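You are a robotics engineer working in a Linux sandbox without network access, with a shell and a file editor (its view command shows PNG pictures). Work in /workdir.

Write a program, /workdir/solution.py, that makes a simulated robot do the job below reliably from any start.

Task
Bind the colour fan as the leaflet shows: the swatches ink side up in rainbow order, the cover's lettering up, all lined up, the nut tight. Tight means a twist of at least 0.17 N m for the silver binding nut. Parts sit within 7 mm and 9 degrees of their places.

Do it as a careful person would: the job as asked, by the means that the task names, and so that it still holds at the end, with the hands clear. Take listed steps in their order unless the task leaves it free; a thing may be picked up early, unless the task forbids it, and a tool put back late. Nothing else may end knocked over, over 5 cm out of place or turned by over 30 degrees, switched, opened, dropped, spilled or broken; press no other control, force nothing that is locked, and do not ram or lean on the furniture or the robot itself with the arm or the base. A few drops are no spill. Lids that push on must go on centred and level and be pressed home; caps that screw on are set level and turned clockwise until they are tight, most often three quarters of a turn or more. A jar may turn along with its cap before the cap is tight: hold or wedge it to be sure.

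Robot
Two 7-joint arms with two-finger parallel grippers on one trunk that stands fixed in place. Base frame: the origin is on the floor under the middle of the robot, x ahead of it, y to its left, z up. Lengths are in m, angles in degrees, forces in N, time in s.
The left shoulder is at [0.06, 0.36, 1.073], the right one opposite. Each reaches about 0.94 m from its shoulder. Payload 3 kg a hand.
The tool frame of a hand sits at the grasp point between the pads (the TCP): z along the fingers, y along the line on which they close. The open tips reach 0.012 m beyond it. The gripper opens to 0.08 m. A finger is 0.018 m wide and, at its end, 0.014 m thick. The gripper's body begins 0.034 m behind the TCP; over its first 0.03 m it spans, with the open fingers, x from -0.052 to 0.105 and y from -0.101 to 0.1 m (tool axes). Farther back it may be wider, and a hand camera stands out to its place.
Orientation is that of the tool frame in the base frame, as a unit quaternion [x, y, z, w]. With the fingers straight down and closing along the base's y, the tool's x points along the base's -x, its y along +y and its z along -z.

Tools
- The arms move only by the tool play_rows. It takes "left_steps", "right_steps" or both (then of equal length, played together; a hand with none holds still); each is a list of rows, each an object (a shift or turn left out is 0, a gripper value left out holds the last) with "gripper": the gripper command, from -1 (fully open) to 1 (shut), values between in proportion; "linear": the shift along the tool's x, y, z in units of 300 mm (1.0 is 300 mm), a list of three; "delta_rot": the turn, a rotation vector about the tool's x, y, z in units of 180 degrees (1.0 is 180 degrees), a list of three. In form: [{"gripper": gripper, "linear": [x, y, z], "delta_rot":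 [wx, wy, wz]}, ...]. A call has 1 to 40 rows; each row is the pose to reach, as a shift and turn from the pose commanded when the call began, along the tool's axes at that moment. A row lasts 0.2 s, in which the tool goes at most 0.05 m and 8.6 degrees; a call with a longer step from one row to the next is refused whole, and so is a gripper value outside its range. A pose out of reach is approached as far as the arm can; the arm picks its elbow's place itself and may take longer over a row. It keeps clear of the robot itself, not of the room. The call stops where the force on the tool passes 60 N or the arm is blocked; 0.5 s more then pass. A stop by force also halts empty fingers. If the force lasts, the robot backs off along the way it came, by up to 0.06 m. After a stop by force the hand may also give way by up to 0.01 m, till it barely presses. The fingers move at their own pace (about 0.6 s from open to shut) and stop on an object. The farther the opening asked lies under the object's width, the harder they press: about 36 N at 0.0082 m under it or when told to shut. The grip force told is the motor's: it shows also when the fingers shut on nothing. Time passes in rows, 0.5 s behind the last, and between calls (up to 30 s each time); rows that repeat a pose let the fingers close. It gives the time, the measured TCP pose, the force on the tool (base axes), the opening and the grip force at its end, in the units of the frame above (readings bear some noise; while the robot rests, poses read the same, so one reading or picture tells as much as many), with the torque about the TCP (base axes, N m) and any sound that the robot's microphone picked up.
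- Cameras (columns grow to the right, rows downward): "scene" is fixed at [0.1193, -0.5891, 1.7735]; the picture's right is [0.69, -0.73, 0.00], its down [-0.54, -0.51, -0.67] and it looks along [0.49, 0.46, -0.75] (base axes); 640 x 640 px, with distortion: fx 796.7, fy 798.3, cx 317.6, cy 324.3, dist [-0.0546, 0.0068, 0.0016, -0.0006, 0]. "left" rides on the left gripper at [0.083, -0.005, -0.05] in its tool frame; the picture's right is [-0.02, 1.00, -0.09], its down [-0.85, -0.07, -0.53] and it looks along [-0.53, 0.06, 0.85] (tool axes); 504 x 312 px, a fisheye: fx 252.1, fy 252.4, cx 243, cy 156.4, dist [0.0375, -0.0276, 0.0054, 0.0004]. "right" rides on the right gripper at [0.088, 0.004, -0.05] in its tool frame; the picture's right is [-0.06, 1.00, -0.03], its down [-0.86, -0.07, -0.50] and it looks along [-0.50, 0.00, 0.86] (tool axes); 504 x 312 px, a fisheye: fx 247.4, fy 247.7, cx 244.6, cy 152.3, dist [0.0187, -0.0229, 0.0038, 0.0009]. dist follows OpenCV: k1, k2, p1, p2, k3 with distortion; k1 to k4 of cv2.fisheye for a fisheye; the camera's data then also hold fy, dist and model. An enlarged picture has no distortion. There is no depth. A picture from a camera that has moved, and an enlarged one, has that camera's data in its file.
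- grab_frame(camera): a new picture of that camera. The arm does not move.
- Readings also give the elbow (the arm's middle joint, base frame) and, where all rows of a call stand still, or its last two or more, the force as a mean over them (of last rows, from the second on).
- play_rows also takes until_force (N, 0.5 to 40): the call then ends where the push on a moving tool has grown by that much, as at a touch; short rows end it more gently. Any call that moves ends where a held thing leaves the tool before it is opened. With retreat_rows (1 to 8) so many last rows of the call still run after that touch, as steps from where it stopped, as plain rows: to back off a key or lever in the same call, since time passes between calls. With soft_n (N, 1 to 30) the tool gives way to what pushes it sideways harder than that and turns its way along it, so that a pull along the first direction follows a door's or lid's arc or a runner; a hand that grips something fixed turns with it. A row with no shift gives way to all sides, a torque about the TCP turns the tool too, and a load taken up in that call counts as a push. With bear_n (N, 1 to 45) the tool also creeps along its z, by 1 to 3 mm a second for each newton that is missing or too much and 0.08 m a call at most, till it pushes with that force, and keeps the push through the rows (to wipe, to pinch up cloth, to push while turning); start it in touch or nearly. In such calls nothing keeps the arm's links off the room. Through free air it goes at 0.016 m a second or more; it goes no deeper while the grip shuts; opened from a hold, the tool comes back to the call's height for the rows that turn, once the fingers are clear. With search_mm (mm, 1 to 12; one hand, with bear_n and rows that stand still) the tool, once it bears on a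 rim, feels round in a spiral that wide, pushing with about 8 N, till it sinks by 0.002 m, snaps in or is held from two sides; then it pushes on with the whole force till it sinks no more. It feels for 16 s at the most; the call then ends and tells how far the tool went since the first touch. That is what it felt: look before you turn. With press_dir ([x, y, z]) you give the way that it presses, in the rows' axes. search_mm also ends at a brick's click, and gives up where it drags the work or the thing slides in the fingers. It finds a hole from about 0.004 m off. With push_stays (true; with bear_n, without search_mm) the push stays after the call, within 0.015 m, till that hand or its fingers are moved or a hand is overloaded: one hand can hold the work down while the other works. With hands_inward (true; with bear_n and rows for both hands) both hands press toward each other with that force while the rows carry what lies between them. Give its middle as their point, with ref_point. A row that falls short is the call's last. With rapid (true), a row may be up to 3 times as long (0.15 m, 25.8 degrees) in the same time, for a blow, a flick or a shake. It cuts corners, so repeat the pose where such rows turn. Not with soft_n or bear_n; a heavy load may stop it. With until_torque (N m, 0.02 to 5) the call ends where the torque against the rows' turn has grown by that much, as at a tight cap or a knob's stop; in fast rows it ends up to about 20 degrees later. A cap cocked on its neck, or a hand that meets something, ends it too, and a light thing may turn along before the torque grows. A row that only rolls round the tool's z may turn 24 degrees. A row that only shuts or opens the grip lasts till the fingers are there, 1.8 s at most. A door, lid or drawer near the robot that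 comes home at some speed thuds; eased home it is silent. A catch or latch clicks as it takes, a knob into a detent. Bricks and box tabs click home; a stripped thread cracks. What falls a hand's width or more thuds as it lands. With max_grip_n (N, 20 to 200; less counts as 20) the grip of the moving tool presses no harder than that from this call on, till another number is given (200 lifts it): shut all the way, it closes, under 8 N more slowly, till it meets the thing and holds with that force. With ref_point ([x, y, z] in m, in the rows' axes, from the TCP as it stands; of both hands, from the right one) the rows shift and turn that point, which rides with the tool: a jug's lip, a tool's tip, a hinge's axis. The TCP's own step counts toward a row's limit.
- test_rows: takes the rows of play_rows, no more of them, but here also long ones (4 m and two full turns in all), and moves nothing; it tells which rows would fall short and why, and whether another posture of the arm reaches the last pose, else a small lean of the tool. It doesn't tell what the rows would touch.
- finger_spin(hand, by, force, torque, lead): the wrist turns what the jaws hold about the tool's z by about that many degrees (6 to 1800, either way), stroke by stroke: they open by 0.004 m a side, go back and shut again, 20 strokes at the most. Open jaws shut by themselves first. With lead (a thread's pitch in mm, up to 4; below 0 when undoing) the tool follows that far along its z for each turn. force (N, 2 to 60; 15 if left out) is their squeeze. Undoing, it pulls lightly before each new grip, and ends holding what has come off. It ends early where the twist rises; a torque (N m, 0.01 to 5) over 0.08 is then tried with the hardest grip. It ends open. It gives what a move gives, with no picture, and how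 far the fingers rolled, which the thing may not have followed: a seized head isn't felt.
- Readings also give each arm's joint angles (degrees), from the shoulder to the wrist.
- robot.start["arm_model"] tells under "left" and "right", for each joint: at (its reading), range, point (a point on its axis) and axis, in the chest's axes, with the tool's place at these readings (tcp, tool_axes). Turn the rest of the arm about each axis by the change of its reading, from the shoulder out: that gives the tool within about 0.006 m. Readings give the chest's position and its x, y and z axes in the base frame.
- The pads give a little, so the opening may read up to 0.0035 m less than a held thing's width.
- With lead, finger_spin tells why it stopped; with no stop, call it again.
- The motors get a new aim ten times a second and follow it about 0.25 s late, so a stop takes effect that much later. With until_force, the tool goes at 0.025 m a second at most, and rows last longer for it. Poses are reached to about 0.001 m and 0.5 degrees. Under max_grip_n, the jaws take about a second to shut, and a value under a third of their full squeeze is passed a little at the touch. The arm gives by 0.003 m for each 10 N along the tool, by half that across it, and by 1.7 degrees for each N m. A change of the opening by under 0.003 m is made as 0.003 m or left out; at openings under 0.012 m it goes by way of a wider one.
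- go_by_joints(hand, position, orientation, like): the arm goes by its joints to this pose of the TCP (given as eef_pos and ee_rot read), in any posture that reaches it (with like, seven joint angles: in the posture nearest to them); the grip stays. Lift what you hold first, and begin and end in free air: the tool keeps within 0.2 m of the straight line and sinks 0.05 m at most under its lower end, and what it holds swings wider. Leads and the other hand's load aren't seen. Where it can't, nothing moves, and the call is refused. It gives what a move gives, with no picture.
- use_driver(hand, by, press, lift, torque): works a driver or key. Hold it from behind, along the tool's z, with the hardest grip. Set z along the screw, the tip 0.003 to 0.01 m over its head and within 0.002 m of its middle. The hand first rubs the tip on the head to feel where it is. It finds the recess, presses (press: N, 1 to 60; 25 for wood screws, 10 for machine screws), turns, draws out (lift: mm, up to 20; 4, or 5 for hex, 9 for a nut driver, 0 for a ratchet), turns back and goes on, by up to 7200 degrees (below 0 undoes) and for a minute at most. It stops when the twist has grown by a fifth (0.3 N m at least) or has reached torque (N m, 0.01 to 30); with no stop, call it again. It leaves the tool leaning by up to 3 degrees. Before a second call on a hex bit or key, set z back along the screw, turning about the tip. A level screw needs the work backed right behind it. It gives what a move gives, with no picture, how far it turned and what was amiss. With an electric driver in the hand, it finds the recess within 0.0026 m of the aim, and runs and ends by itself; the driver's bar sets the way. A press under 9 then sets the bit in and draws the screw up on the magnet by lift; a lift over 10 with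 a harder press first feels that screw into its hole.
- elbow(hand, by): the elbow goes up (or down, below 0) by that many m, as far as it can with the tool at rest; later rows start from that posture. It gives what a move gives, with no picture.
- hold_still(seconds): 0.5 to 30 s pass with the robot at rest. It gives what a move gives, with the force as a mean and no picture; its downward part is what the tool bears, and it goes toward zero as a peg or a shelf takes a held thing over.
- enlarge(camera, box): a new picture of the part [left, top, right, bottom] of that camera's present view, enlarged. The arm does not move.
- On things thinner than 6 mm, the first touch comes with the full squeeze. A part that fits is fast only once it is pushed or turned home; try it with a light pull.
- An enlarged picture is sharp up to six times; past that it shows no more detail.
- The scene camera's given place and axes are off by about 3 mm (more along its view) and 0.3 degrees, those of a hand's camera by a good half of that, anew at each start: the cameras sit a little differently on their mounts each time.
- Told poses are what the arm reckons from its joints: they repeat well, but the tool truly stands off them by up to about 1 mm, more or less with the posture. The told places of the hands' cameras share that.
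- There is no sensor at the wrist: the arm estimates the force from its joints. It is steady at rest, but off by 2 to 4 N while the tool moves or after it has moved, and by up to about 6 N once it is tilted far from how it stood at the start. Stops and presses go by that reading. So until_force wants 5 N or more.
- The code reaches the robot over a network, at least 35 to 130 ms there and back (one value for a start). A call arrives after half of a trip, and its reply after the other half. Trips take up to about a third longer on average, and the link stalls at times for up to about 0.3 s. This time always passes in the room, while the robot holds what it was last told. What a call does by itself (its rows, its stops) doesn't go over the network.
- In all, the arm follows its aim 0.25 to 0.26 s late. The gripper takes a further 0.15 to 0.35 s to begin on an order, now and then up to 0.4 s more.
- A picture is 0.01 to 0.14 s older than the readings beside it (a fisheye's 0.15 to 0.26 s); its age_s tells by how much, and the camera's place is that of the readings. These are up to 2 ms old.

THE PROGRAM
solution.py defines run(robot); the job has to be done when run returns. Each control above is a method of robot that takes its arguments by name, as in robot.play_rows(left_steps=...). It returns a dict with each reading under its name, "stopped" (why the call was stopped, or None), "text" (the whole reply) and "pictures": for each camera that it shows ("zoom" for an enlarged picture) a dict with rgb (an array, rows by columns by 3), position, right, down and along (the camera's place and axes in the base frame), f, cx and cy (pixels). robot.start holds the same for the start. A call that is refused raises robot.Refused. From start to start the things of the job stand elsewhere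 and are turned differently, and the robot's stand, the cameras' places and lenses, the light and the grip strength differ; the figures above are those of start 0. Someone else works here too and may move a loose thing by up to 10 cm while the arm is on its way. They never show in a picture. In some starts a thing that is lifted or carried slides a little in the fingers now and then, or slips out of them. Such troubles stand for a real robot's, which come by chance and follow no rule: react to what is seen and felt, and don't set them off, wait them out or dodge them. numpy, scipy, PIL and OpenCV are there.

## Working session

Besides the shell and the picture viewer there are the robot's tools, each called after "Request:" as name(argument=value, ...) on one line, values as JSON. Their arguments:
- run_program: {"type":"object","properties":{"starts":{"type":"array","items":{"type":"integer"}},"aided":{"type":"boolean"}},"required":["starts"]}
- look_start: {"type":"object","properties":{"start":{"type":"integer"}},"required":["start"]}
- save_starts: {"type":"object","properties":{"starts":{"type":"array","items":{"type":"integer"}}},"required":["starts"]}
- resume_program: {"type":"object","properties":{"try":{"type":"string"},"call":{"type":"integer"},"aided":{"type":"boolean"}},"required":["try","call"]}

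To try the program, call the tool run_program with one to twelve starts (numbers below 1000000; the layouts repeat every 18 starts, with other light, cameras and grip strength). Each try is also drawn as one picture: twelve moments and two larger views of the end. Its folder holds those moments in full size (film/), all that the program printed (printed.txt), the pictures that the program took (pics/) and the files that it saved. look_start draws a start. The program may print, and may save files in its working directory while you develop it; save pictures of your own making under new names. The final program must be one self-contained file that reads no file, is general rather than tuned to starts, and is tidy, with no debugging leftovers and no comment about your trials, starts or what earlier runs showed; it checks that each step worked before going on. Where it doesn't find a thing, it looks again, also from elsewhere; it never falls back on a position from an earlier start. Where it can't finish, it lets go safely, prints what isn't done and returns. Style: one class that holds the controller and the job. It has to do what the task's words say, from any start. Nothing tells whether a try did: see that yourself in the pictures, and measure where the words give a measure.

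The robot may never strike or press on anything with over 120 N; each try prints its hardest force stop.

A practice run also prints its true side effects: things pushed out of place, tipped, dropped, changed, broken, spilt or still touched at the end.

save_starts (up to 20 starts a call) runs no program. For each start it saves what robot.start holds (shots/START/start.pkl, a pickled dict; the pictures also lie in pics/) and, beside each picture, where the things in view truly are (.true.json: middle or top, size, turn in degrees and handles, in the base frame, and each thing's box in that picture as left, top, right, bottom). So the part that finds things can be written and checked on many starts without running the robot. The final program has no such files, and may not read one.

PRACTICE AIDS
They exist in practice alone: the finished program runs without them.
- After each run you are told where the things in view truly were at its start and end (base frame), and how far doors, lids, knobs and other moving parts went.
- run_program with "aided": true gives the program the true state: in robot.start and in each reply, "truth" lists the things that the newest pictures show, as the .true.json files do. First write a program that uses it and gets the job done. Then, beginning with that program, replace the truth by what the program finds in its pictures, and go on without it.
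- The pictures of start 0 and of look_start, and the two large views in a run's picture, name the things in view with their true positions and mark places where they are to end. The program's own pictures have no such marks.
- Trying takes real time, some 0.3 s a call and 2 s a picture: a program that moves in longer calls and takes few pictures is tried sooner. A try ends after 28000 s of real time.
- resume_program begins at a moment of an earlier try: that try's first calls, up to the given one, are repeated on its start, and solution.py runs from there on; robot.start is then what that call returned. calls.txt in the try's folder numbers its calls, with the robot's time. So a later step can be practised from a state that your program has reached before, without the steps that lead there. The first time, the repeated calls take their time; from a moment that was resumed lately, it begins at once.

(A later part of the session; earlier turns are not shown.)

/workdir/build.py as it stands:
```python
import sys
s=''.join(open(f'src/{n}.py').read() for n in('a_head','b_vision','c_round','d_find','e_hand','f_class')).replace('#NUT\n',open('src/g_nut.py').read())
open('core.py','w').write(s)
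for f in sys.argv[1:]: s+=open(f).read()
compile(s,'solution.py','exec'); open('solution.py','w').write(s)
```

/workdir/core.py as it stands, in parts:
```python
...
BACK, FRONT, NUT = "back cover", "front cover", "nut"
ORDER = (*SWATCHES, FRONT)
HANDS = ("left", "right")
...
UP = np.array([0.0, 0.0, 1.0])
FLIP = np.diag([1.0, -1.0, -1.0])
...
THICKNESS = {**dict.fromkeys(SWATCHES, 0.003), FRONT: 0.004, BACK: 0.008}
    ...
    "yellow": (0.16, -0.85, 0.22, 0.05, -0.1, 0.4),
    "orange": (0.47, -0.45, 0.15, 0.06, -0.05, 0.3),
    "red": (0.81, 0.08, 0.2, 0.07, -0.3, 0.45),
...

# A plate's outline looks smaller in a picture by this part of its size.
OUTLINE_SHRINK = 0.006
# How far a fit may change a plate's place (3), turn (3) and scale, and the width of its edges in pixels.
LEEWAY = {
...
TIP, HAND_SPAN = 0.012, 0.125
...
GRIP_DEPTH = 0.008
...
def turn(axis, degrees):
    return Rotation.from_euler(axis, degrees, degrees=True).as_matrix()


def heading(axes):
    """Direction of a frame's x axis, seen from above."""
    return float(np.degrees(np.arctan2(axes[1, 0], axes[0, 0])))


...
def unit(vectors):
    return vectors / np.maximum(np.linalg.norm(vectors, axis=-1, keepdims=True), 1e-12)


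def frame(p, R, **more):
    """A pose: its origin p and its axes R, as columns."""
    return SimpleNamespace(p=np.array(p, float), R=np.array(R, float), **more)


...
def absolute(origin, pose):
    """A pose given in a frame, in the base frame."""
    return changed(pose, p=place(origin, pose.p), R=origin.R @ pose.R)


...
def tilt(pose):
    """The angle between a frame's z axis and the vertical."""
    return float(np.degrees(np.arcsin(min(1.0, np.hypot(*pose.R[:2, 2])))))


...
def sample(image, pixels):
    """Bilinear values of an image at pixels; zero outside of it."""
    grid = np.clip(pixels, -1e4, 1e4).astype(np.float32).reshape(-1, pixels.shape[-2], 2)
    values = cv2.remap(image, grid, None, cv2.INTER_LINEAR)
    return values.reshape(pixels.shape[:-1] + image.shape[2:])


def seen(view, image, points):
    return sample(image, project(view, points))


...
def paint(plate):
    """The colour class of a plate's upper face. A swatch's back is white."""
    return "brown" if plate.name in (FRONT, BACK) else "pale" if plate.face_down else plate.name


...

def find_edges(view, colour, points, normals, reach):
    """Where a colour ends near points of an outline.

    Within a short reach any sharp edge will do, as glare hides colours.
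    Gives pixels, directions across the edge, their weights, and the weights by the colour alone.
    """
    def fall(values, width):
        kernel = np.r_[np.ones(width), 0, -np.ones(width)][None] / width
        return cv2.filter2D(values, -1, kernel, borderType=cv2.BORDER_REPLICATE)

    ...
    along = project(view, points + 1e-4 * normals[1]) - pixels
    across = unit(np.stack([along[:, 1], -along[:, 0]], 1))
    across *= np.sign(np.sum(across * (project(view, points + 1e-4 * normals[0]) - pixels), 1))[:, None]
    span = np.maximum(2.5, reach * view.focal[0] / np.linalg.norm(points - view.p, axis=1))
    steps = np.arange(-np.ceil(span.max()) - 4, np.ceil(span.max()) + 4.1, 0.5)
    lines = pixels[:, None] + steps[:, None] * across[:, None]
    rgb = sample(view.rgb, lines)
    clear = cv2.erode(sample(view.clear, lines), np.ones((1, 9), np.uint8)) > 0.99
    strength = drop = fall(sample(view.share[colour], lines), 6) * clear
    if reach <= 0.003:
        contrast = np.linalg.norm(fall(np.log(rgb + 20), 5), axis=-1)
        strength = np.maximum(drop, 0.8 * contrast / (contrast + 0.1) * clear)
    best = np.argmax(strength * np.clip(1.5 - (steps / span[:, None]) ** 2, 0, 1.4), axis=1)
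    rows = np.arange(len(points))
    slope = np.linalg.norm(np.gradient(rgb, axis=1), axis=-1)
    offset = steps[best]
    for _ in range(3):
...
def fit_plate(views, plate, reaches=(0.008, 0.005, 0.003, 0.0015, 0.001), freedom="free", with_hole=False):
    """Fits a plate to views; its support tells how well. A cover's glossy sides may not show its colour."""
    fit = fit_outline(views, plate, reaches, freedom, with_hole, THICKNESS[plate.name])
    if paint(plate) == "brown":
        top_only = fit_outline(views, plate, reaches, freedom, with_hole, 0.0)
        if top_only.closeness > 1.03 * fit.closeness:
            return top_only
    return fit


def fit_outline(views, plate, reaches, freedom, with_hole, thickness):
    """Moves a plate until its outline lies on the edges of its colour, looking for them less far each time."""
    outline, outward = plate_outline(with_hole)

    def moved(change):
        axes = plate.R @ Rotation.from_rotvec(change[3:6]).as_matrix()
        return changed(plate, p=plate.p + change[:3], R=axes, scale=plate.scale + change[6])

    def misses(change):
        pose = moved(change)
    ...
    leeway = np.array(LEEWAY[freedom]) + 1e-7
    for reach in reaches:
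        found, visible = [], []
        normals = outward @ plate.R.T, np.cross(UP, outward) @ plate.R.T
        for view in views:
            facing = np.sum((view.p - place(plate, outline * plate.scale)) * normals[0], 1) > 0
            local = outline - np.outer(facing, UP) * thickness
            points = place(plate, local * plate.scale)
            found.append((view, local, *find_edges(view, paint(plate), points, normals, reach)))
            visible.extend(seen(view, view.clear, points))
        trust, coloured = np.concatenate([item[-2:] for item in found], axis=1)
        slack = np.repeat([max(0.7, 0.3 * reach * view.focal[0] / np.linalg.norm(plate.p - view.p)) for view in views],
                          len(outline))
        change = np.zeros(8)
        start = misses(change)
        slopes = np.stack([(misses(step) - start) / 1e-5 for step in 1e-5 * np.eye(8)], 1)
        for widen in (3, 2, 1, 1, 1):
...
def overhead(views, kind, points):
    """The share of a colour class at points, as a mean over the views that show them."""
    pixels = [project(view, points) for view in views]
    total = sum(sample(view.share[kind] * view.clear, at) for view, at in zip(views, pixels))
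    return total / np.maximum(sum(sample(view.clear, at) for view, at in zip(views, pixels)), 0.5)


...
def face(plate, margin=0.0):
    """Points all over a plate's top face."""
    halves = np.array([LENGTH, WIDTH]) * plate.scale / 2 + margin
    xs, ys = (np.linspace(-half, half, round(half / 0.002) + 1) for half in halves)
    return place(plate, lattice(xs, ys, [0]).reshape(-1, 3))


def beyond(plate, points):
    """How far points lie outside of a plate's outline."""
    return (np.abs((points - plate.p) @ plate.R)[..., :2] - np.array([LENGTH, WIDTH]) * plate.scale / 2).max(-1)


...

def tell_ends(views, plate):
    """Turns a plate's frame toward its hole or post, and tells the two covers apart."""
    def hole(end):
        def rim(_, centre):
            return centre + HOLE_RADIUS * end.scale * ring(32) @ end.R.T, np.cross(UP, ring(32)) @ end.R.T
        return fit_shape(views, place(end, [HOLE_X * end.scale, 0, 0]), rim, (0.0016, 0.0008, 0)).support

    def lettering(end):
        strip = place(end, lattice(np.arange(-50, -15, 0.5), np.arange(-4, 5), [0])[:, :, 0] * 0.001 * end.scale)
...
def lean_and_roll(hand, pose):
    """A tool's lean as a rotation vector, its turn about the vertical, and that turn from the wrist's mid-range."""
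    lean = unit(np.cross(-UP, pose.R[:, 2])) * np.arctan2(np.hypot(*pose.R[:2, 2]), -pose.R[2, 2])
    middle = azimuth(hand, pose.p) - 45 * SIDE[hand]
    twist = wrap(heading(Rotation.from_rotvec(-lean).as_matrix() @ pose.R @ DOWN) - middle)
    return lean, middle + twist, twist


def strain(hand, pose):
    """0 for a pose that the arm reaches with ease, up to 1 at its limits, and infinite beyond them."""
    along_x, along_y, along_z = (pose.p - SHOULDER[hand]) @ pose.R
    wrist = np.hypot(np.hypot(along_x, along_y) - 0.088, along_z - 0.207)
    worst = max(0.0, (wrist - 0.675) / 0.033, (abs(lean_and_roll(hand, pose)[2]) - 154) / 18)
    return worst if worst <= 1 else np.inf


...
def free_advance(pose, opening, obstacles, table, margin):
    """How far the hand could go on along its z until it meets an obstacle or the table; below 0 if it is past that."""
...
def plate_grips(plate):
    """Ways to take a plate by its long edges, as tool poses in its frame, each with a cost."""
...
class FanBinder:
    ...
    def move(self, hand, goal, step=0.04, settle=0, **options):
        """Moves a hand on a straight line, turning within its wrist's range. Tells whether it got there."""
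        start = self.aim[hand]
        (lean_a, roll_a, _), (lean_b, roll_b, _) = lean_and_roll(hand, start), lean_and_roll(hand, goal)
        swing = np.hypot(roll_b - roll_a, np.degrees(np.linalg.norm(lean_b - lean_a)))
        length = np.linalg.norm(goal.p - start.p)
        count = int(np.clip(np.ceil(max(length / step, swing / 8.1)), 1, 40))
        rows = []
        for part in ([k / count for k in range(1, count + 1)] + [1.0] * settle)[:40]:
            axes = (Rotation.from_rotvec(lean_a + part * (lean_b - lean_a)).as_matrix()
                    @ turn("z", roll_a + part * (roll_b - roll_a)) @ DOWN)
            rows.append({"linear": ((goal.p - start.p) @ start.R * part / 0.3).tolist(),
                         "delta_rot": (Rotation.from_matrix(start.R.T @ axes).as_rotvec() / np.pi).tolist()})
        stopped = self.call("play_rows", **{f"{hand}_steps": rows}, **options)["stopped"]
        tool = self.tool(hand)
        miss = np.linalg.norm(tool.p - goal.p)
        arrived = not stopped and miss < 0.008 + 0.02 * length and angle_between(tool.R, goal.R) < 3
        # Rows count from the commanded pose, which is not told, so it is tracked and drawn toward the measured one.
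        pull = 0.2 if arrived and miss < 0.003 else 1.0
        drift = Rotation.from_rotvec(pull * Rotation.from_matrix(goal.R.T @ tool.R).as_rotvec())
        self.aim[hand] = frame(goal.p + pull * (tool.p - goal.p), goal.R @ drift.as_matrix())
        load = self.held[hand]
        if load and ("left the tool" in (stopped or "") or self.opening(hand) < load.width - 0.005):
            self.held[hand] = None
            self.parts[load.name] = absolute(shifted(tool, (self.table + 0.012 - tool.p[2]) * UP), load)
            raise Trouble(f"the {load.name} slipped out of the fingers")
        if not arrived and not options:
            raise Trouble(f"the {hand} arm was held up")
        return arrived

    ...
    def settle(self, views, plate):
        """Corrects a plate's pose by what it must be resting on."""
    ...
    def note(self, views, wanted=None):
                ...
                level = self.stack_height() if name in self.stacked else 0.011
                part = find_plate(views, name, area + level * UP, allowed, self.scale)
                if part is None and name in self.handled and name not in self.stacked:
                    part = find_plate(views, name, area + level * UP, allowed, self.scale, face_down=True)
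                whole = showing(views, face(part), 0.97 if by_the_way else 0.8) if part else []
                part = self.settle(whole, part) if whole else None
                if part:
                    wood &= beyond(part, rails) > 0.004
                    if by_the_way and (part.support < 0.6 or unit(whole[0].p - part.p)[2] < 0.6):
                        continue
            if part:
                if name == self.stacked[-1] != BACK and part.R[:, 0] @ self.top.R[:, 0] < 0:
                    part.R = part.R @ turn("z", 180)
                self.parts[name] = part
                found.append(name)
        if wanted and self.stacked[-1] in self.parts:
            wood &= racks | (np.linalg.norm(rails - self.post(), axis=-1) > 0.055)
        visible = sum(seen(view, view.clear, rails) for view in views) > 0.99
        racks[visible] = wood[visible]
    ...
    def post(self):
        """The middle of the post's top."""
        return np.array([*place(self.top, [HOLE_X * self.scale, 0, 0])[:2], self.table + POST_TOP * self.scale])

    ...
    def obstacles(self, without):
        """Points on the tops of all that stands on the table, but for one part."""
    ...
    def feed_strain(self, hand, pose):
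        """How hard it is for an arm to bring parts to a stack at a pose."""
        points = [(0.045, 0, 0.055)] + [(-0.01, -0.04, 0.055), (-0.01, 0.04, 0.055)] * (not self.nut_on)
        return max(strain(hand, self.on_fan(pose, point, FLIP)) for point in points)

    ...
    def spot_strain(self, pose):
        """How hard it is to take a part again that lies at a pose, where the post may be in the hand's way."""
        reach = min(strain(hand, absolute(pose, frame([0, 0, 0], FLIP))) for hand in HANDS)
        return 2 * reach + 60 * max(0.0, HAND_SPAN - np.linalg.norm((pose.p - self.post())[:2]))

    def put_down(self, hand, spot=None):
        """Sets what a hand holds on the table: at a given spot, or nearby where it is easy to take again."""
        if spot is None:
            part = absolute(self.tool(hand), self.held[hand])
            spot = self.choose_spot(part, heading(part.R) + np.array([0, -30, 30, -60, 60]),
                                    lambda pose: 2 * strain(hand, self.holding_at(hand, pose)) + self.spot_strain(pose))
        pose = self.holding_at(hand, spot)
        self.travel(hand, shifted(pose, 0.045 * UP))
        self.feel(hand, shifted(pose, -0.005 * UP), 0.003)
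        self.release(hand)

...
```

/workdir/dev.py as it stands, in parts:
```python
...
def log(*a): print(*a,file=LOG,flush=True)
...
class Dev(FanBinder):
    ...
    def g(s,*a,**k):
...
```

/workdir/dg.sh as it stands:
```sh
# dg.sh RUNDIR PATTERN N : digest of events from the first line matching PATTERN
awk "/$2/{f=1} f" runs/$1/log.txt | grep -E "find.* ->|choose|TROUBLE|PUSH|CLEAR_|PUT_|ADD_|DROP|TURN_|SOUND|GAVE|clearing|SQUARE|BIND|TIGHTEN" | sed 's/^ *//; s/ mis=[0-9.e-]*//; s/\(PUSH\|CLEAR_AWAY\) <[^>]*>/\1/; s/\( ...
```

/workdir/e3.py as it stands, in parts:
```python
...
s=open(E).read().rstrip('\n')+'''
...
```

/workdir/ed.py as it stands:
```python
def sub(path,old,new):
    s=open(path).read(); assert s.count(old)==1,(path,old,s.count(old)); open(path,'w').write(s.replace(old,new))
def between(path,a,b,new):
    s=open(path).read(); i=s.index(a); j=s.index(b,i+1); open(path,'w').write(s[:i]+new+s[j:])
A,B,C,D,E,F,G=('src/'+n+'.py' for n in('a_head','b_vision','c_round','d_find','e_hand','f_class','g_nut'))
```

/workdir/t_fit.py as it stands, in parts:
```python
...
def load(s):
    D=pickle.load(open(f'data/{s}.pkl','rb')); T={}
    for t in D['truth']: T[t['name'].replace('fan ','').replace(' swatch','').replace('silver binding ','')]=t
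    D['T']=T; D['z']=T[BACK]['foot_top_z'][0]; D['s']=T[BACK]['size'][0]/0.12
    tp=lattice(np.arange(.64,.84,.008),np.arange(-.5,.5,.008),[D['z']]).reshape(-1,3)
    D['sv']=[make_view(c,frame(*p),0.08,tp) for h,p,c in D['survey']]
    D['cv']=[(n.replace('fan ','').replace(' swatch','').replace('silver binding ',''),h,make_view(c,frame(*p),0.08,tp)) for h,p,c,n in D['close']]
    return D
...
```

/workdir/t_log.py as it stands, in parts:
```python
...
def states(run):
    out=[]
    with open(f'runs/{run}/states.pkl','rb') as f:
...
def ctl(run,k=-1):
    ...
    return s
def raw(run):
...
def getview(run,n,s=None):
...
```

View /workdir/view/m.png

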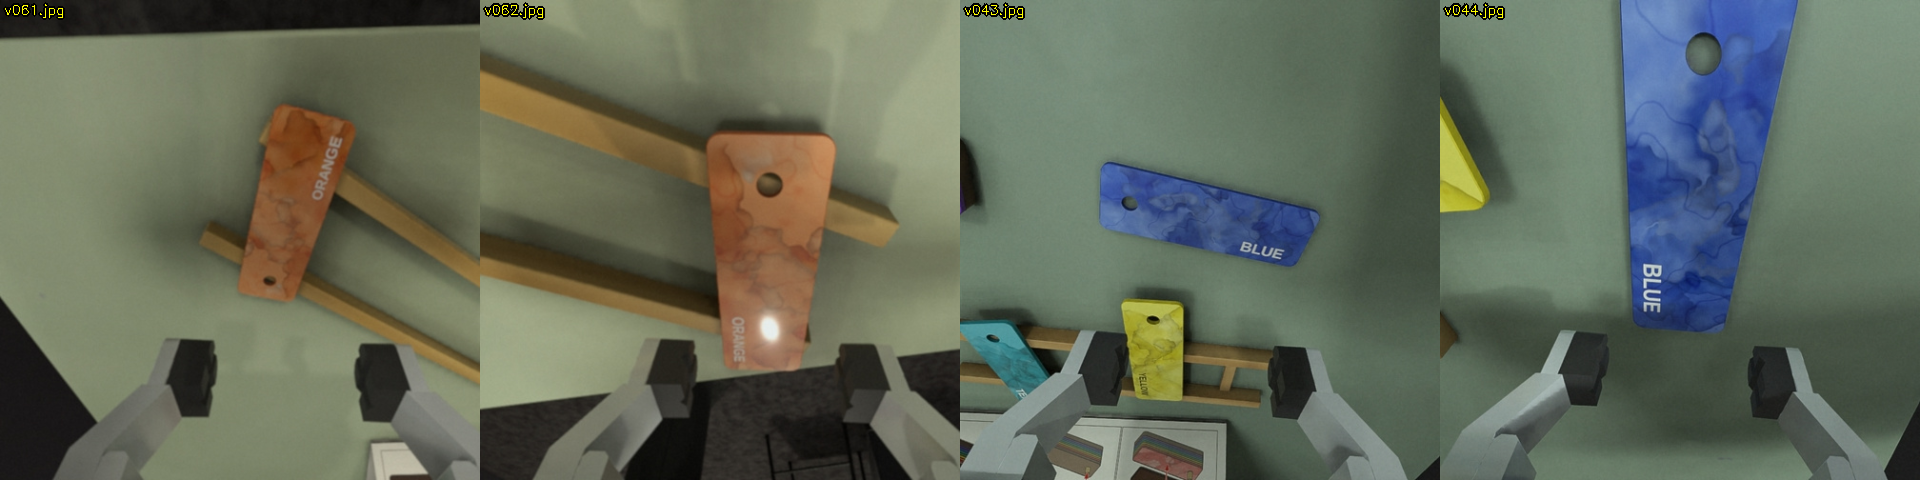

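```bash
cd /workdir && cat > t_a.py <<'E'
from t_log import *
run='052_start153'; s=ctl(run)
for n,p in s.parts.items(): print(n,np.round(p.p,3),round(heading(p.R)),round(getattr(p,'support',0),2))
b=s.parts['blue']; b=frame([.694,.2706,.7523],turn('z',-106),name='blue',scale=s.scale,face_down=False)
o=s.obstacles('blue'); near=o[beyond(b,o)<0.03]; print(len(near),np.round(near[::max(1,len(near)//10)],3))
for k,st in enumerate(states(run)): print(k,np.round(st['parts'][NUT].p,3),st['parts'][NUT].support)
run='052_start157'; s=ctl(run); v=getview(run,62,s)
p=frame([.699,-.3223,.7533],turn('z',-9),name='orange',scale=s.scale,face_down=False)
f=fit_plate([v],p); print(np.round(f.p,4),f.support,tilt(f)); g=s.settle([v],f); print(np.round(g.p,4),g.support,tilt(g))
for v in (v,getview(run,61,s)):
  print({k:round(float(overhead([v],k,face(p)).mean()),2) for k in v.share},np.percentile(seen(v,v.tint,face(p)),[20,50,80],axis=0).round(2),v.table,np.median(s.table_tints['right'],axis=0))
E
python3 t_a.py
```

```text
back cover [0.641 0.082 0.757] -110 0.95
purple [0.641 0.081 0.761] -110 0.99
blue [0.694 0.27  0.752] -112 1.0
teal [0.828 0.104 0.766] -179 0.99
green [ 0.778 -0.246  0.766] 179 0.94
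yellow [0.83  0.221 0.778] 169 0.64
orange [ 0.786 -0.384  0.762] -180 0.97
red [ 0.802 -0.295  0.766] 177 0.95
front cover [ 0.781 -0.176  0.768] -179 0.8
nut [0.723 0.059 0.749] 0 0.44
0 []
0 [0.723 0.059 0.749] 0.4427204728126526
1 [0.723 0.059 0.749] 0.4427204728126526
2 [0.723 0.059 0.749] 0.4427204728126526
3 [0.723 0.059 0.749] 0.4427204728126526
[ 0.7    -0.3227  0.7531] 0.36937251687049866 8.029686204144523
[ 0.7014 -0.3224  0.7533] 0.39393940567970276 1.3344756200023315e-10
{'purple': 0.0, 'blue': 0.0, 'teal': 0.0, 'green': 0.0, 'yellow': 0.0, 'orange': 0.11, 'red': 0.06, 'brown': 0.66, 'wood': 0.02, 'grey': 0.08, 'table': 0.06, 'pale': 0.07} [[ 0.21 -0.18 -0.45]
 [ 0.35 -0.09 -0.24]
 [ 0.41 -0.   -0.13]] [-0.04409208 -0.21277851  4.968592  ] [-0.05215403 -0.22109565  4.8796253 ]
{'purple': 0.0, 'blue': 0.0, 'teal': 0.0, 'green': 0.0, 'yellow': 0.0, 'orange': 0.51, 'red': 0.01, 'brown': 0.4, 'wood': 0.02, 'grey': 0.01, 'table': 0.04, 'pale': 0.01} [[ 0.35 -0.33 -0.6 ]
 [ 0.44 -0.23 -0.43]
 [ 0.54 -0.15 -0.29]] [-0.06407638 -0.2178976   4.8651743 ] [-0.05215403 -0.22109565  4.8796253 ]
```

```bash
cd /workdir && ls -d runs/*/views.pkl | wc -l && cat > t_col.py <<'E'
from t_log import *
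import re,glob,sys
from multiprocessing import Pool
def one(run):
    out=[]
    try: s=ctl(run); R=raw(run)
    except Exception: return out
    seen_=set()
    L=open(f'runs/{run}/log.txt').read().split('\n')
    for i,l in enumerate(L):
        m=re.search(r'find -> <([a-z ]+)\[(\S+) (\S+) (\S+)\] h(\S+) t(\S+) sup=([0-9.]+).*> v(\d+) true \[(.*?)\] (\S+) (\S+)',l)
        if not m or m[1]=='nut' or float(m[6])>3 or float(m[11])>3 or m[1] in seen_: continue
        p=np.array([float(m[k]) for k in(2,3,4)])/1e3; t=np.array(eval(m[9]))
        if np.linalg.norm((p-t)[:2])>0.006: continue
        seen_.add(m[1])
        pl=frame(p,turn('z',float(m[5])),name=m[1],scale=s.scale,face_down=False); n=int(m[8])
        ns=[n]+([n+1] if any('TAKE <'+m[1] in x for x in L[i:i+4]) else [])
        for k in ns:
            try: v=getview(run,k,s)
            except Exception as e: continue
            f=face(pl,-0.003); f=f[seen(v,v.clear,f)>0.99]
            if len(f)<100: continue
            out.append((run,k,k-n,m[1],pl,seen(v,v.tint,f)[::7],{c:float(seen(v,v.share[c],f).mean()) for c in v.share}))
    return out
if __name__=='__main__':
    runs=sorted(x.split('/')[1] for x in glob.glob('runs/*/views.pkl'))
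    by={r.split('start')[1]:r for r in runs}
    res=sum(Pool(2).map(one,list(by.values())),[]); pickle.dump(res,open('col.pkl','wb')); print(len(by),len(res))
E
time python3 t_col.py; python3 - <<'E'
import pickle,numpy as np
from core import *
res=pickle.load(open('col.pkl','rb'))
for name in (*ORDER,BACK):
  for k in (0,1):
    r=[x for x in res if x[3]==name and x[2]==k]; c='brown' if 'cover' in name else name
    sh=np.array([x[6][c] for x in r]); m=np.array([np.median(x[5],0) for x in r])
    print(name,k,len(r),'own',np.percentile(sh,[0,3,10,50]).round(2),'mean',m.mean(0).round(2),'sd',m.std(0).round(2),[(r[i][0][9:],max((v,c2) for c2,v in r[i][6].items() if c2!=c)[1]) for i in np.argsort(sh)[:3]])
E
```

```text
91
51 666
purple 0 45 own [0.96 0.96 0.96 0.98] mean [ 0.4   0.77 -0.35] sd [0.04 0.06 0.13] [('43', 'grey'), ('155', 'grey'), ('132', 'grey')]
purple 1 45 own [0.87 0.93 0.95 0.97] mean [ 0.36  0.7  -0.35] sd [0.05 0.08 0.14] [('147', 'pale'), ('136', 'pale'), ('74', 'grey')]
blue 0 31 own [0.96 0.96 0.96 0.98] mean [-0.19  0.61 -0.31] sd [0.04 0.06 0.14] [('159', 'grey'), ('135', 'grey'), ('153', 'grey')]
blue 1 31 own [0.75 0.78 0.9  0.97] mean [-0.18  0.56 -0.28] sd [0.06 0.08 0.13] [('154', 'pale'), ('54', 'pale'), ('136', 'grey')]
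teal 0 36 own [0.69 0.95 0.96 0.97] mean [-0.66  0.14 -0.29] sd [0.08 0.04 0.1 ] [('147', 'purple'), ('149', 'grey'), ('70', 'pale')]
teal 1 34 own [0.68 0.7  0.83 0.96] mean [-0.57  0.13 -0.29] sd [0.11 0.04 0.14] [('54', 'table'), ('147', 'purple'), ('144', 'blue')]
green 0 35 own [0.93 0.94 0.94 0.95] mean [-0.38 -0.4  -0.43] sd [0.04 0.07 0.14] [('136', 'table'), ('43', 'table'), ('149', 'table')]
green 1 32 own [0.72 0.78 0.86 0.95] mean [-0.36 -0.36 -0.4 ] sd [0.05 0.08 0.18] [('143', 'table'), ('146', 'table'), ('74', 'table')]
yellow 0 35 own [0.8  0.9  0.95 0.98] mean [ 0.18 -0.8  -0.13] sd [0.03 0.13 0.12] [('152', 'wood'), ('157', 'wood'), ('66', 'wood')]
yellow 1 35 own [0.45 0.46 0.78 0.96] mean [ 0.18 -0.72 -0.18] sd [0.04 0.16 0.11] [('152', 'wood'), ('146', 'wood'), ('134', 'wood')]
orange 0 36 own [0.61 0.64 0.75 0.89] mean [ 0.5  -0.39 -0.25] sd [0.05 0.09 0.11] [('152', 'brown'), ('157', 'brown'), ('45', 'brown')]
orange 1 36 own [0.13 0.27 0.67 0.87] mean [ 0.5  -0.37 -0.23] sd [0.06 0.11 0.13] [('157', 'brown'), ('152', 'brown'), ('139', 'brown')]
red 0 35 own [0.95 0.96 0.96 0.97] mean [ 0.83  0.13 -0.36] sd [0.08 0.09 0.14] [('70', 'brown'), ('45', 'grey'), ('143', 'brown')]
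red 1 33 own [0.67 0.73 0.85 0.96] mean [ 0.78  0.13 -0.36] sd [0.14 0.09 0.17] [('54', 'pale'), ('139', 'brown'), ('74', 'pale')]
front cover 0 40 own [0.56 0.8  0.83 0.9 ] mean [ 0.33 -0.1  -0.76] sd [0.03 0.05 0.11] [('143', 'wood'), ('74', 'wood'), ('66', 'red')]
front cover 1 37 own [0.41 0.44 0.69 0.87] mean [ 0.3  -0.08 -0.67] sd [0.06 0.05 0.15] [('158', 'pale'), ('152', 'grey'), ('74', 'table')]
back cover 0 46 own [0.81 0.86 0.91 0.94] mean [ 0.32 -0.07 -0.84] sd [0.04 0.05 0.11] [('66', 'red'), ('147', 'orange'), ('143', 'wood')]
back cover 1 44 own [0.   0.25 0.56 0.88] mean [ 0.3  -0.06 -0.7 ] sd [0.07 0.06 0.21] [('70', 'table'), ('158', 'grey'), ('50', 'pale')]
real	0m14.567s
user	0m23.132s
sys	0m1.034s
```

```bash
cd /workdir && cat > t_a.py <<'E'
from t_log import *
run='052_start153'; s=ctl(run)
b=frame([.694,.2706,.7523],turn('z',-106),name='blue',scale=s.scale,face_down=False)
s.held=dict.fromkeys(HANDS); s.parts['blue']=b
print('failed',len(s.failed_grips),'feed',[s.feed_strain(h,s.top) for h in HANDS])
for g in list(plate_grips(b))[:39:3]:
    pose=absolute(b,g); print(round(g.p[0],3),round(g.cost,2),[(round(strain(h,pose),2),round(lean_and_roll(h,pose)[2])) for h in HANDS],round(free_advance(pose,0.05,s.obstacles('blue'),s.table,0.004),4),g.spare)
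E
python3 t_a.py; awk '/ADD_PLATE blue/{f=1} f' runs/052_start153/log.txt | grep -E "check_load|choose_grip" | sed 's/^ *//' | cut -c1-100 | sed -n 9,24p
```

```text
failed 1 feed [0.0, 0.0]
-0.059 6.16 [(0.0, 122), (inf, -18)] -0.0048 0.0068000000000000005
-0.05 3.62 [(0.0, 123), (inf, -17)] -0.0048 0.0068000000000000005
-0.04 3.48 [(0.0, 123), (inf, -17)] -0.0048 0.0068000000000000005
-0.031 3.35 [(0.0, 124), (inf, -17)] -0.0072 0.0068000000000000005
-0.022 0.21 [(0.0, 125), (inf, -17)] -0.0075 0.0068000000000000005
-0.012 0.07 [(0.0, 126), (inf, -16)] -0.0078 0.0068000000000000005
-0.003 0.07 [(0.0, 127), (inf, -16)] -0.0081 0.0068000000000000005
0.006 0.21 [(0.0, 128), (inf, -16)] -0.0086 0.0068000000000000005
0.016 3.35 [(0.0, 128), (inf, -15)] -0.0086 0.0068000000000000005
0.025 3.49 [(0.0, 129), (inf, -15)] -0.0086 0.0068000000000000005
0.034 3.63 [(0.0, 130), (inf, -15)] -0.0086 0.0068000000000000005
0.043 3.77 [(0.0, 131), (inf, -14)] -0.0086 0.0068000000000000005
0.053 4.45 [(0.0, 132), (inf, -14)] -0.0086 0.0068000000000000005
check_load -> v41 v41 <blue[36.6 0.1 9.7] h0.0 t0.2 sup=0.91 mis=0.0223>
choose_grip -> <[-40.6 0.0 4.0] h0.0 t0.0 cos=5.42 ope=0.0502 left> v43 
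check_load -> v45 v45 <blue[40.8 -0.1 9.9] h-0.3 t0.4 sup=0.903 mis=0.0209>
choose_grip -> <[-40.6 0.0 4.0] h0.0 t0.0 cos=5.42 ope=0.0502 left> v47 
check_load -> v49 v49 <blue[41.2 0.1 9.6] h0.0 t0.1 sup=0.9 mis=0.0183>
choose_grip -> <[-40.6 0.0 4.0] h0.0 t0.0 cos=5.42 ope=0.0502 left> v51 
check_load -> v53 v53 <blue[41.0 -0.0 9.7] h-0.1 t0.2 sup=0.9 mis=0.0209>
choose_grip -> <[-40.6 0.0 4.0] h0.0 t0.0 cos=5.42 ope=0.0502 left> v55 
check_load -> v57 v57 <blue[40.9 0.1 9.8] h0.0 t0.2 sup=0.898 mis=0.0194>
choose_grip -> <[-40.6 0.0 4.0] h0.0 t0.0 cos=5.42 ope=0.0502 left> v59 
choose_grip -> <[-40.5 0.0 4.0] h0.0 t0.0 cos=5.42 ope=0.0501 left> v62 
check_load -> v64 v64 <blue[40.1 -0.1 10.1] h-0.3 t0.6 sup=0.901 mis=0.0168>
choose_grip -> <[-40.6 0.0 4.0] h0.0 t0.0 cos=5.42 ope=0.0502 left> v66 
check_load -> v68 v68 <blue[40.9 0.2 9.4] h0.2 t0.0 sup=0.901 mis=0.0189>
choose_grip -> <[-40.5 0.0 4.0] h0.0 t0.0 cos=5.42 ope=0.0501 left> v70 
check_load -> v72 v72 <blue[40.7 0.2 9.3] h0.2 t0.3 sup=0.903 mis=0.0164>
```

```bash
cd /workdir && cat > t_take.py <<'E'
from t_log import *
from multiprocessing import Pool
res=[x for x in pickle.load(open('col.pkl','rb')) if x[2]==1]
def one(x):
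    s=ctl(x[0]); s.stacked=[BACK]; v=getview(x[0],x[1],s); p=x[4]
    g=s.settle([v],fit_plate([v],p)); return round(g.support,2),round(1e3*np.linalg.norm(g.p-p.p),1),x[0],x[1],x[3]
if __name__=='__main__':
    r=Pool(2).map(one,res); print(len(r),np.mean([x[0] for x in r]))
    for x in sorted(r)[:12]: print(*x)
    print('far',[(float(x[1]),*x[2:]) for x in r if x[1]>4.5])
E
python3 t_take.py
cat > e1.py <<'E'
from ed import *
sub(A,'''"orange": (0.47, -0.45, 0.15, 0.06, -0.05, 0.3),''','''"orange": (0.49, -0.39, 0.15, 0.07, -0.15, 0.3),''')
sub(A,'''}

# A plate's outline''','''}
# What glare makes of a swatch's colour.
GLARE = {"orange": "brown", "yellow": "wood"}

# A plate's outline''')
sub(B,'''def find_edges(view, colour, points''','''def find_edges(view, colours, points''')
sub(B,'''fall(sample(view.share[colour], lines), 6)''','''fall(sum(sample(view.share[colour], lines) for colour in colours), 6)''')
between(B,'''    """Fits a plate to views;''','''    """Moves a plate until''','''    """Fits a plate to views; its support tells how well.

    A cover's glossy sides may not show its colour, and glare may change a swatch's.
    """
    colour, thickness = paint(plate), THICKNESS[plate.name]
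    fit = other = fit_outline(views, plate, reaches, freedom, with_hole, thickness, [colour])
    if colour == "brown":
        other = fit_outline(views, plate, reaches, freedom, with_hole, 0.0, [colour])
    elif colour in GLARE and overhead(views, GLARE[colour], face(plate)).mean() > 0.25:
        other = fit_outline(views, plate, reaches, freedom, with_hole, thickness, [colour, GLARE[colour]])
    return other if other.closeness > 1.03 * fit.closeness else fit


def fit_outline(views, plate, reaches, freedom, with_hole, thickness, colours):
''')
sub(B,'''find_edges(view, paint(plate), points''','''find_edges(view, colours, points''')
sub(F,'''                    if by_the_way and (part.support < 0.6 or unit(whole[0].p - part.p)[2] < 0.6):
                        continue
''','''                    if by_the_way and not outdates(whole, part, self.parts[name]):
                        continue
''')
sub(D,'''def tell_ends(views, plate):''','''def outdates(views, plate, known):
    """Whether a passing sight of a plate is good enough to replace its known pose."""
    still_there = overhead(views, paint(known), face(known)).mean() > 0.7
    return plate.support > (0.85 if still_there else 0.6) and unit(views[0].p - plate.p)[2] > 0.6


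def tell_ends(views, plate):''')
between(F,'''        """How hard it is to take a part again''','''    def put_down''','''        """How hard it is to take a part again that lies at a pose, where tall things may be in the hand's way."""
        grip = absolute(pose, frame([-0.008, 0, TIP], FLIP))
        obstacles = self.obstacles(pose.name)
        blocked = free_advance(grip, 0.05, obstacles[obstacles[:, 2] > self.table + 0.03], 0.0, 0.004) < GRIP_DEPTH
        near_post = max(0.0, HAND_SPAN - np.linalg.norm((pose.p - self.post())[:2]))
        return 2 * min(strain(hand, grip) for hand in HANDS) + 4 * blocked + 60 * near_post

''')
E
python3 e1.py && python3 build.py dev.py && python3 t_take.py && python3 t_col.py && python3 - <<'E'
import pickle,numpy as np
from core import *
res=pickle.load(open('col.pkl','rb'))
for name in ('yellow','orange','red',FRONT,BACK):
  for k in (0,1):
    r=[x for x in res if x[3]==name and x[2]==k]; c='brown' if 'cover' in name else name
    sh=np.array([x[6][c] for x in r])
    print(name,k,len(r),'own',np.percentile(sh,[0,3,10,50]).round(2))
E
```

```text
327 0.975565749235474
0.0 0.2 038_start70 8 back cover
0.39 2.4 052_start157 62 orange
0.67 0.7 047_start147 25 teal
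0.84 4.0 033_start42 8 back cover
0.85 0.7 052_start152 86 front cover
0.86 0.6 048_start50 8 back cover
0.86 0.8 046_start134 83 front cover
0.86 2.0 048_start139 56 orange
0.86 3.3 047_start146 138 front cover
0.87 1.7 039_start74 73 front cover
0.87 1.7 046_start140 76 front cover
0.88 1.3 039_start69 8 back cover
far []
327 0.9773088685015292
0.0 0.2 038_start70 8 back cover
0.67 0.7 047_start147 25 teal
0.84 4.0 033_start42 8 back cover
0.85 0.7 052_start152 86 front cover
0.85 3.3 047_start146 138 front cover
0.86 0.6 048_start50 8 back cover
0.86 0.8 046_start134 83 front cover
0.87 1.7 039_start74 73 front cover
0.87 1.7 046_start140 76 front cover
0.88 1.3 039_start69 8 back cover
0.89 0.9 047_start143 57 green
0.89 1.4 039_start74 8 back cover
far []
51 666
yellow 0 35 own [0.81 0.9  0.95 0.98]
yellow 1 35 own [0.45 0.46 0.78 0.96]
orange 0 36 own [0.8  0.81 0.86 0.92]
orange 1 36 own [0.23 0.38 0.81 0.91]
red 0 35 own [0.95 0.95 0.96 0.97]
red 1 33 own [0.66 0.72 0.85 0.96]
front cover 0 40 own [0.53 0.78 0.83 0.89]
front cover 1 37 own [0.4  0.43 0.68 0.86]
back cover 0 46 own [0.78 0.83 0.91 0.94]
back cover 1 44 own [0.   0.25 0.55 0.88]
```

```bash
cd /workdir && python3 - <<'E'
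from ed import *
sub(F,'''        blocked = free_advance(grip, 0.05, obstacles[obstacles[:, 2] > self.table + 0.03], 0.0, 0.004) < GRIP_DEPTH
''','''        tall = obstacles[obstacles[:, 2] > self.table + 0.03] + GRIP_DEPTH * UP
        blocked = free_advance(grip, 0.05, tall, self.table, 0.004) < -0.001
''')
E
python3 build.py dev.py; cat rel.sh; for s in 149 150 151 152 154 155 156 158 159 160; do echo "$s: $(bash rel.sh 052_start$s | tr '\n' ' ' | rev | cut -c1-260 | rev)"; done; bash dg.sh 052_start160 "ADD_PLATE blue" 60 | grep -vE "^find|^choose" | cut -c1-90
```

```text
grep REL runs/$1/log.txt | awk '{gsub(/[\[\],]/,""); printf "%d/%s/%s ", $3,substr($6,3),$NF}' | cut -c1-${2:-900}; echo
149: 
150: 
151: 
152: 
154: 
155: 
156: 
158: 
159: 
160: 
ADD_PLATE blue
TROUBLE thread the blue slipped out of the fingers # 89 v 22
ADD_PLATE blue
clearing_cost -> 8.789 v24 
clearing_cost -> 9.172 v24 
clearing_cost -> inf v24 
PUSH <[0 0 13] h-123 t0 cos=4.51 left way[-44 66 0]>
clearing_cost -> 9.939 v28 
clearing_cost -> 8.581 v28 
clearing_cost -> 10.42 v28 
PUSH <[25 0 13] h-122 t0 cos=4.94 left way[-48 10 0]>
TROUBLE take the fingers missed the blue # 130 v 31
ADD_PLATE blue
clearing_cost -> inf v33 
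clearing_cost -> inf v33 
PUSH <[-0 -0 13] h-122 t0 cos=13 left way[5 24 0]>
clearing_cost -> 6.781 v34 
clearing_cost -> 6 v34 
CLEAR_AWAY green
TROUBLE take the fingers did not get beside the green # 153 v 36
ADD_PLATE blue
clearing_cost -> 8.406 v38 
clearing_cost -> inf v38 
PUSH <[-0 -0 13] h-124 t0 cos=3.72 left way[-4 -24 0]>
TROUBLE thread the blue slipped out of the fingers # 189 v 44
ADD_PLATE blue
ADD_PLATE teal
clearing_cost -> 8.709 v57 
clearing_cost -> 7.697 v57 
PUSH <[0 -0 13] h-169 t0 cos=3.71 left way[-4 -24 0]>bash: rev: command not found
bash: rev: command not found
bash: rev: command not found
bash: rev: command not found
bash: rev: command not found
bash: rev: command not found
bash: rev: command not found
bash: rev: command not found
bash: rev: command not found
bash: rev: command not found
bash: rev: command not found
bash: rev: command not found
bash: rev: command not found
bash: rev: command not found
bash: rev: command not found
bash: rev: command not found
bash: rev: command not found
bash: rev: command not found
bash: rev: command not found
bash: rev: command not found
```

```bash
cd /workdir && cat > rel2.sh <<'E'
# last nut angles / twist readings of each run
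for d in runs/$1_start*; do echo "${d#*start}: $(grep REL $d/log.txt | awk '{printf "%d/%s\n", $3,$NF}' | tail -${2:-20} | tr '\n' ' ')"; done
E
bash rel2.sh 052
```

```text
149: 300/0.0 165/-0.38 165/-0.2 165/-0.11 163/0.06 163/0.28 164/0.29 164/-0.05 164/0.01 164/0.22 164/0.38 164/0.07 
150: 98/-0.17 86/-0.03 80/0.13 74/0.13 70/0.18 64/0.1 58/0.27 53/0.33 47/0.3 42/0.18 36/0.21 30/0.19 25/0.19 22/0.36 23/-0.41 23/0.52 23/-0.11 
151: 8/0.06 237/-0.34 237/-0.06 232/0.25 226/0.08 221/0.22 215/0.4 209/0.26 206/1.03 206/0.01 
152: 283/-0.07 279/-0.38 279/-0.11 275/0.19 275/0.08 274/0.3 274/0.42 274/0.33 275/0.14 275/0.08 274/0.29 274/0.51 274/-0.01 
153: 
154: 133/0.02 138/-0.36 138/0.21 137/0.45 132/0.36 126/0.51 121/0.21 115/0.36 110/0.32 104/0.45 101/0.4 101/0.54 101/0.33 101/0.2 101/0.63 101/0.09 
155: 314/0.2 101/-0.2 102/-0.02 101/0.26 100/0.54 95/0.51 89/0.58 84/0.49 78/0.53 73/0.47 68/0.54 62/0.38 62/0.69 62/0.26 
156: 306/0.13 307/0.1 307/0.27 303/0.37 303/0.24 303/0.17 303/-0.1 303/-0.02 302/0.14 302/0.21 302/0.06 303/-0.05 302/-0.13 303/0.1 302/0.06 302/0.04 303/0.26 302/0.12 301/0.05 302/0.06 
157: 
158: 239/0.14 234/0.28 228/0.35 223/0.38 218/0.35 217/0.35 216/0.13 217/-0.05 217/0.29 217/0.26 215/0.4 210/0.41 204/0.32 203/0.53 204/0.55 204/0.32 203/0.05 204/0.31 203/0.64 203/-0.03 
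159: 113/0.0 17/0.2 17/0.08 14/0.55 14/0.22 
160: 160/-0.33 155/0.13 149/-0.03 144/-0.1 139/0.05 134/0.25 129/0.22 129/-0.14 124/0.22 118/0.12 113/0.06 108/0.47 102/0.28 97/0.37 92/0.3 87/0.15 81/0.38 76/0.41 74/0.66 75/0.21 
```

```bash
cd /workdir && for s in 156 149 152; do echo == $s; awk '/SCREW/{f=1} f' runs/052_start$s/log.txt | awk '/STROKE/{printf "\n[%s] ",$2} /REL/{printf "%d/%s ",$3,$NF} /torque/{printf "TQ "}' ; echo; done; awk '/SCREW/{f=1} f' runs/052_start156/log.txt | grep play_rows | tail -32 | head -26 | sed 's/^ *//; s/play_rows//' | cut -c1-120
```

```text
== 156

[0] TQ 330/-0.2 330/-0.03 
[27] 330/0.31 330/0.19 330/-0.02 330/0.06 325/0.14 319/0.24 314/0.39 309/0.33 307/0.29 307/0.06 307/0.12 307/0.09 307/-0.06 
[28] 306/0.13 307/0.1 307/0.27 303/0.37 303/0.24 303/0.17 303/-0.1 303/-0.02 302/0.14 302/0.21 302/0.06 303/-0.05 302/-0.13 
[29] 303/0.1 302/0.06 302/0.04 303/0.26 302/0.12 301/0.05 302/0.06 
== 149

[0] TQ 165/-0.38 165/-0.2 
[28] 165/-0.11 163/0.06 163/0.28 164/0.29 164/-0.05 164/0.01 164/0.22 164/0.38 164/0.07 
== 152

[0] TQ 279/-0.38 279/-0.11 
[31] 275/0.19 275/0.08 274/0.3 274/0.42 274/0.33 275/0.14 275/0.08 274/0.29 274/0.51 274/-0.01 
#480  left [587.3 -85.6 786.6] y-46.1 t0.2 F[-0.6, 1.3, 2.6] Mz0.1 w0.0226 g40.8 J13 @618.3 
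#482  left [587.6 -85.3 786.7] y-51.6 t0.3 F[0.0, 0.1, -0.2] Mz0.27 w0.0226 g41.1 J14 @619.3 
#484  left [587.3 -85.0 786.7] y-57.2 t0.3 F[3.1, 0.2, 0.4] Mz0.37 w0.0226 g41.0 J15 @620.2 
#486  left [587.3 -85.2 786.7] y-63.3 t0.3 F[1.2, 1.1, 0.3] Mz0.24 w0.0229 g40.9 J16 @621.3 
#488  left [587.2 -85.2 786.7] y-69.5 t0.3 F[0.5, 0.1, 0.4] Mz0.17 w0.0229 g40.3 J17 @622.3 
#490  left [587.3 -85.1 786.7] y-75.3 t0.3 F[-0.1, 0.7, 1.9] Mz-0.1 w0.0226 g40.9 J18 @623.3 
#492  left [587.4 -85.0 786.7] y-80.9 t0.3 F[1.0, -0.3, 1.1] Mz-0.02 w0.0226 g41.3 J19 @624.2 
#494  left [587.5 -84.7 786.7] y-86.3 t0.5 F[1.6, 1.3, 0.0] Mz0.14 w0.0226 g40.8 J20 @625.2 
#496  left [587.0 -85.1 786.7] y-92.3 t0.5 F[2.3, -0.3, -1.4] Mz0.21 w0.0229 g40.7 J21 @626.2 
#498  left [587.4 -85.2 786.7] y-98.3 t0.5 F[2.0, 0.6, -0.1] Mz0.06 w0.0229 g41.0 J22 @627.2 
#500  left [586.9 -85.7 786.8] y-104.4 t0.5 F[1.7, 0.3, 0.7] Mz-0.05 w0.0226 g41.1 J23 @628.2 
#502  left [586.9 -85.8 786.8] y-104.4 t0.0 F[0.6, -0.9, 0.5] Mz-0.08 w0.0355 g0.0 J24 @629.2 
#503  left [588.3 -85.6 785.0] y-69.6 t0.2 F[-0.9, -1.4, -1.3] Mz-0.11 w0.0355 g0.1 J17 @630.8 
#504  left [588.2 -86.5 785.0] y-35.0 t0.2 F[-1.1, -2.5, 1.9] Mz-0.13 w0.0229 g40.9 J11 @633.0 
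#506  left [588.7 -85.6 784.9] y-40.3 t0.1 F[-2.4, -2.5, 1.4] Mz0.1 w0.0229 g41.4 J12 @634.0 
#508  left [588.3 -86.0 784.9] y-46.2 t0.1 F[-2.5, -1.2, 0.5] Mz0.06 w0.0226 g40.7 J13 @635.0 
#510  left [588.3 -86.0 784.9] y-51.7 t0.1 F[-0.4, -0.5, -0.8] Mz0.04 w0.0226 g40.9 J14 @636.0 
#512  left [588.6 -85.9 784.9] y-57.2 t0.3 F[-0.3, 0.8, -0.5] Mz0.26 w0.0226 g41.1 J15 @637.0 
#514  left [588.7 -85.8 784.9] y-63.1 t0.3 F[1.1, 0.4, 1.2] Mz0.12 w0.0229 g40.8 J16 @637.9 
#516  left [588.7 -86.0 785.0] y-69.4 t0.3 F[-1.6, 0.0, -1.1] Mz0.05 w0.0229 g40.6 J17 @638.9 
#518  left [588.7 -86.0 785.0] y-69.9 t0.3 F[-1.4, 0.4, -1.0] Mz-0.17 w0.0359 g0.0 J17 @640.1 
#519  left [588.4 -85.4 785.4] y-69.9 t0.2 F[-1.0, 0.9, 0.6] Mz-0.12 w0.0359 g0.1 J17 @640.8 
#520  left [588.3 -85.1 830.4] y-69.9 t0.4 F[-2.7, 0.7, 0.5] Mz-0.14 w0.0359 g0.0 J19 @642.0 
#522  left [588.3 -85.1 830.2] y-69.9 t0.2 F[-2.5, 0.9, 0.6] Mz-0.15 w0.0 g31.7 J19 @643.2 
#523  left [588.7 -85.6 813.9] y-69.9 t0.4 F[-1.6, 0.7, -0.6] Mz0.0 w0.0 g31.6 J18 @644.1 
#524  left [588.4 -85.6 799.6] y-69.9 t0.2 F[-0.6, -0.6, 0.8] Mz0.1 w0.0 g31.6 J18 @646.8 stopped in row 10 (left hand):
```

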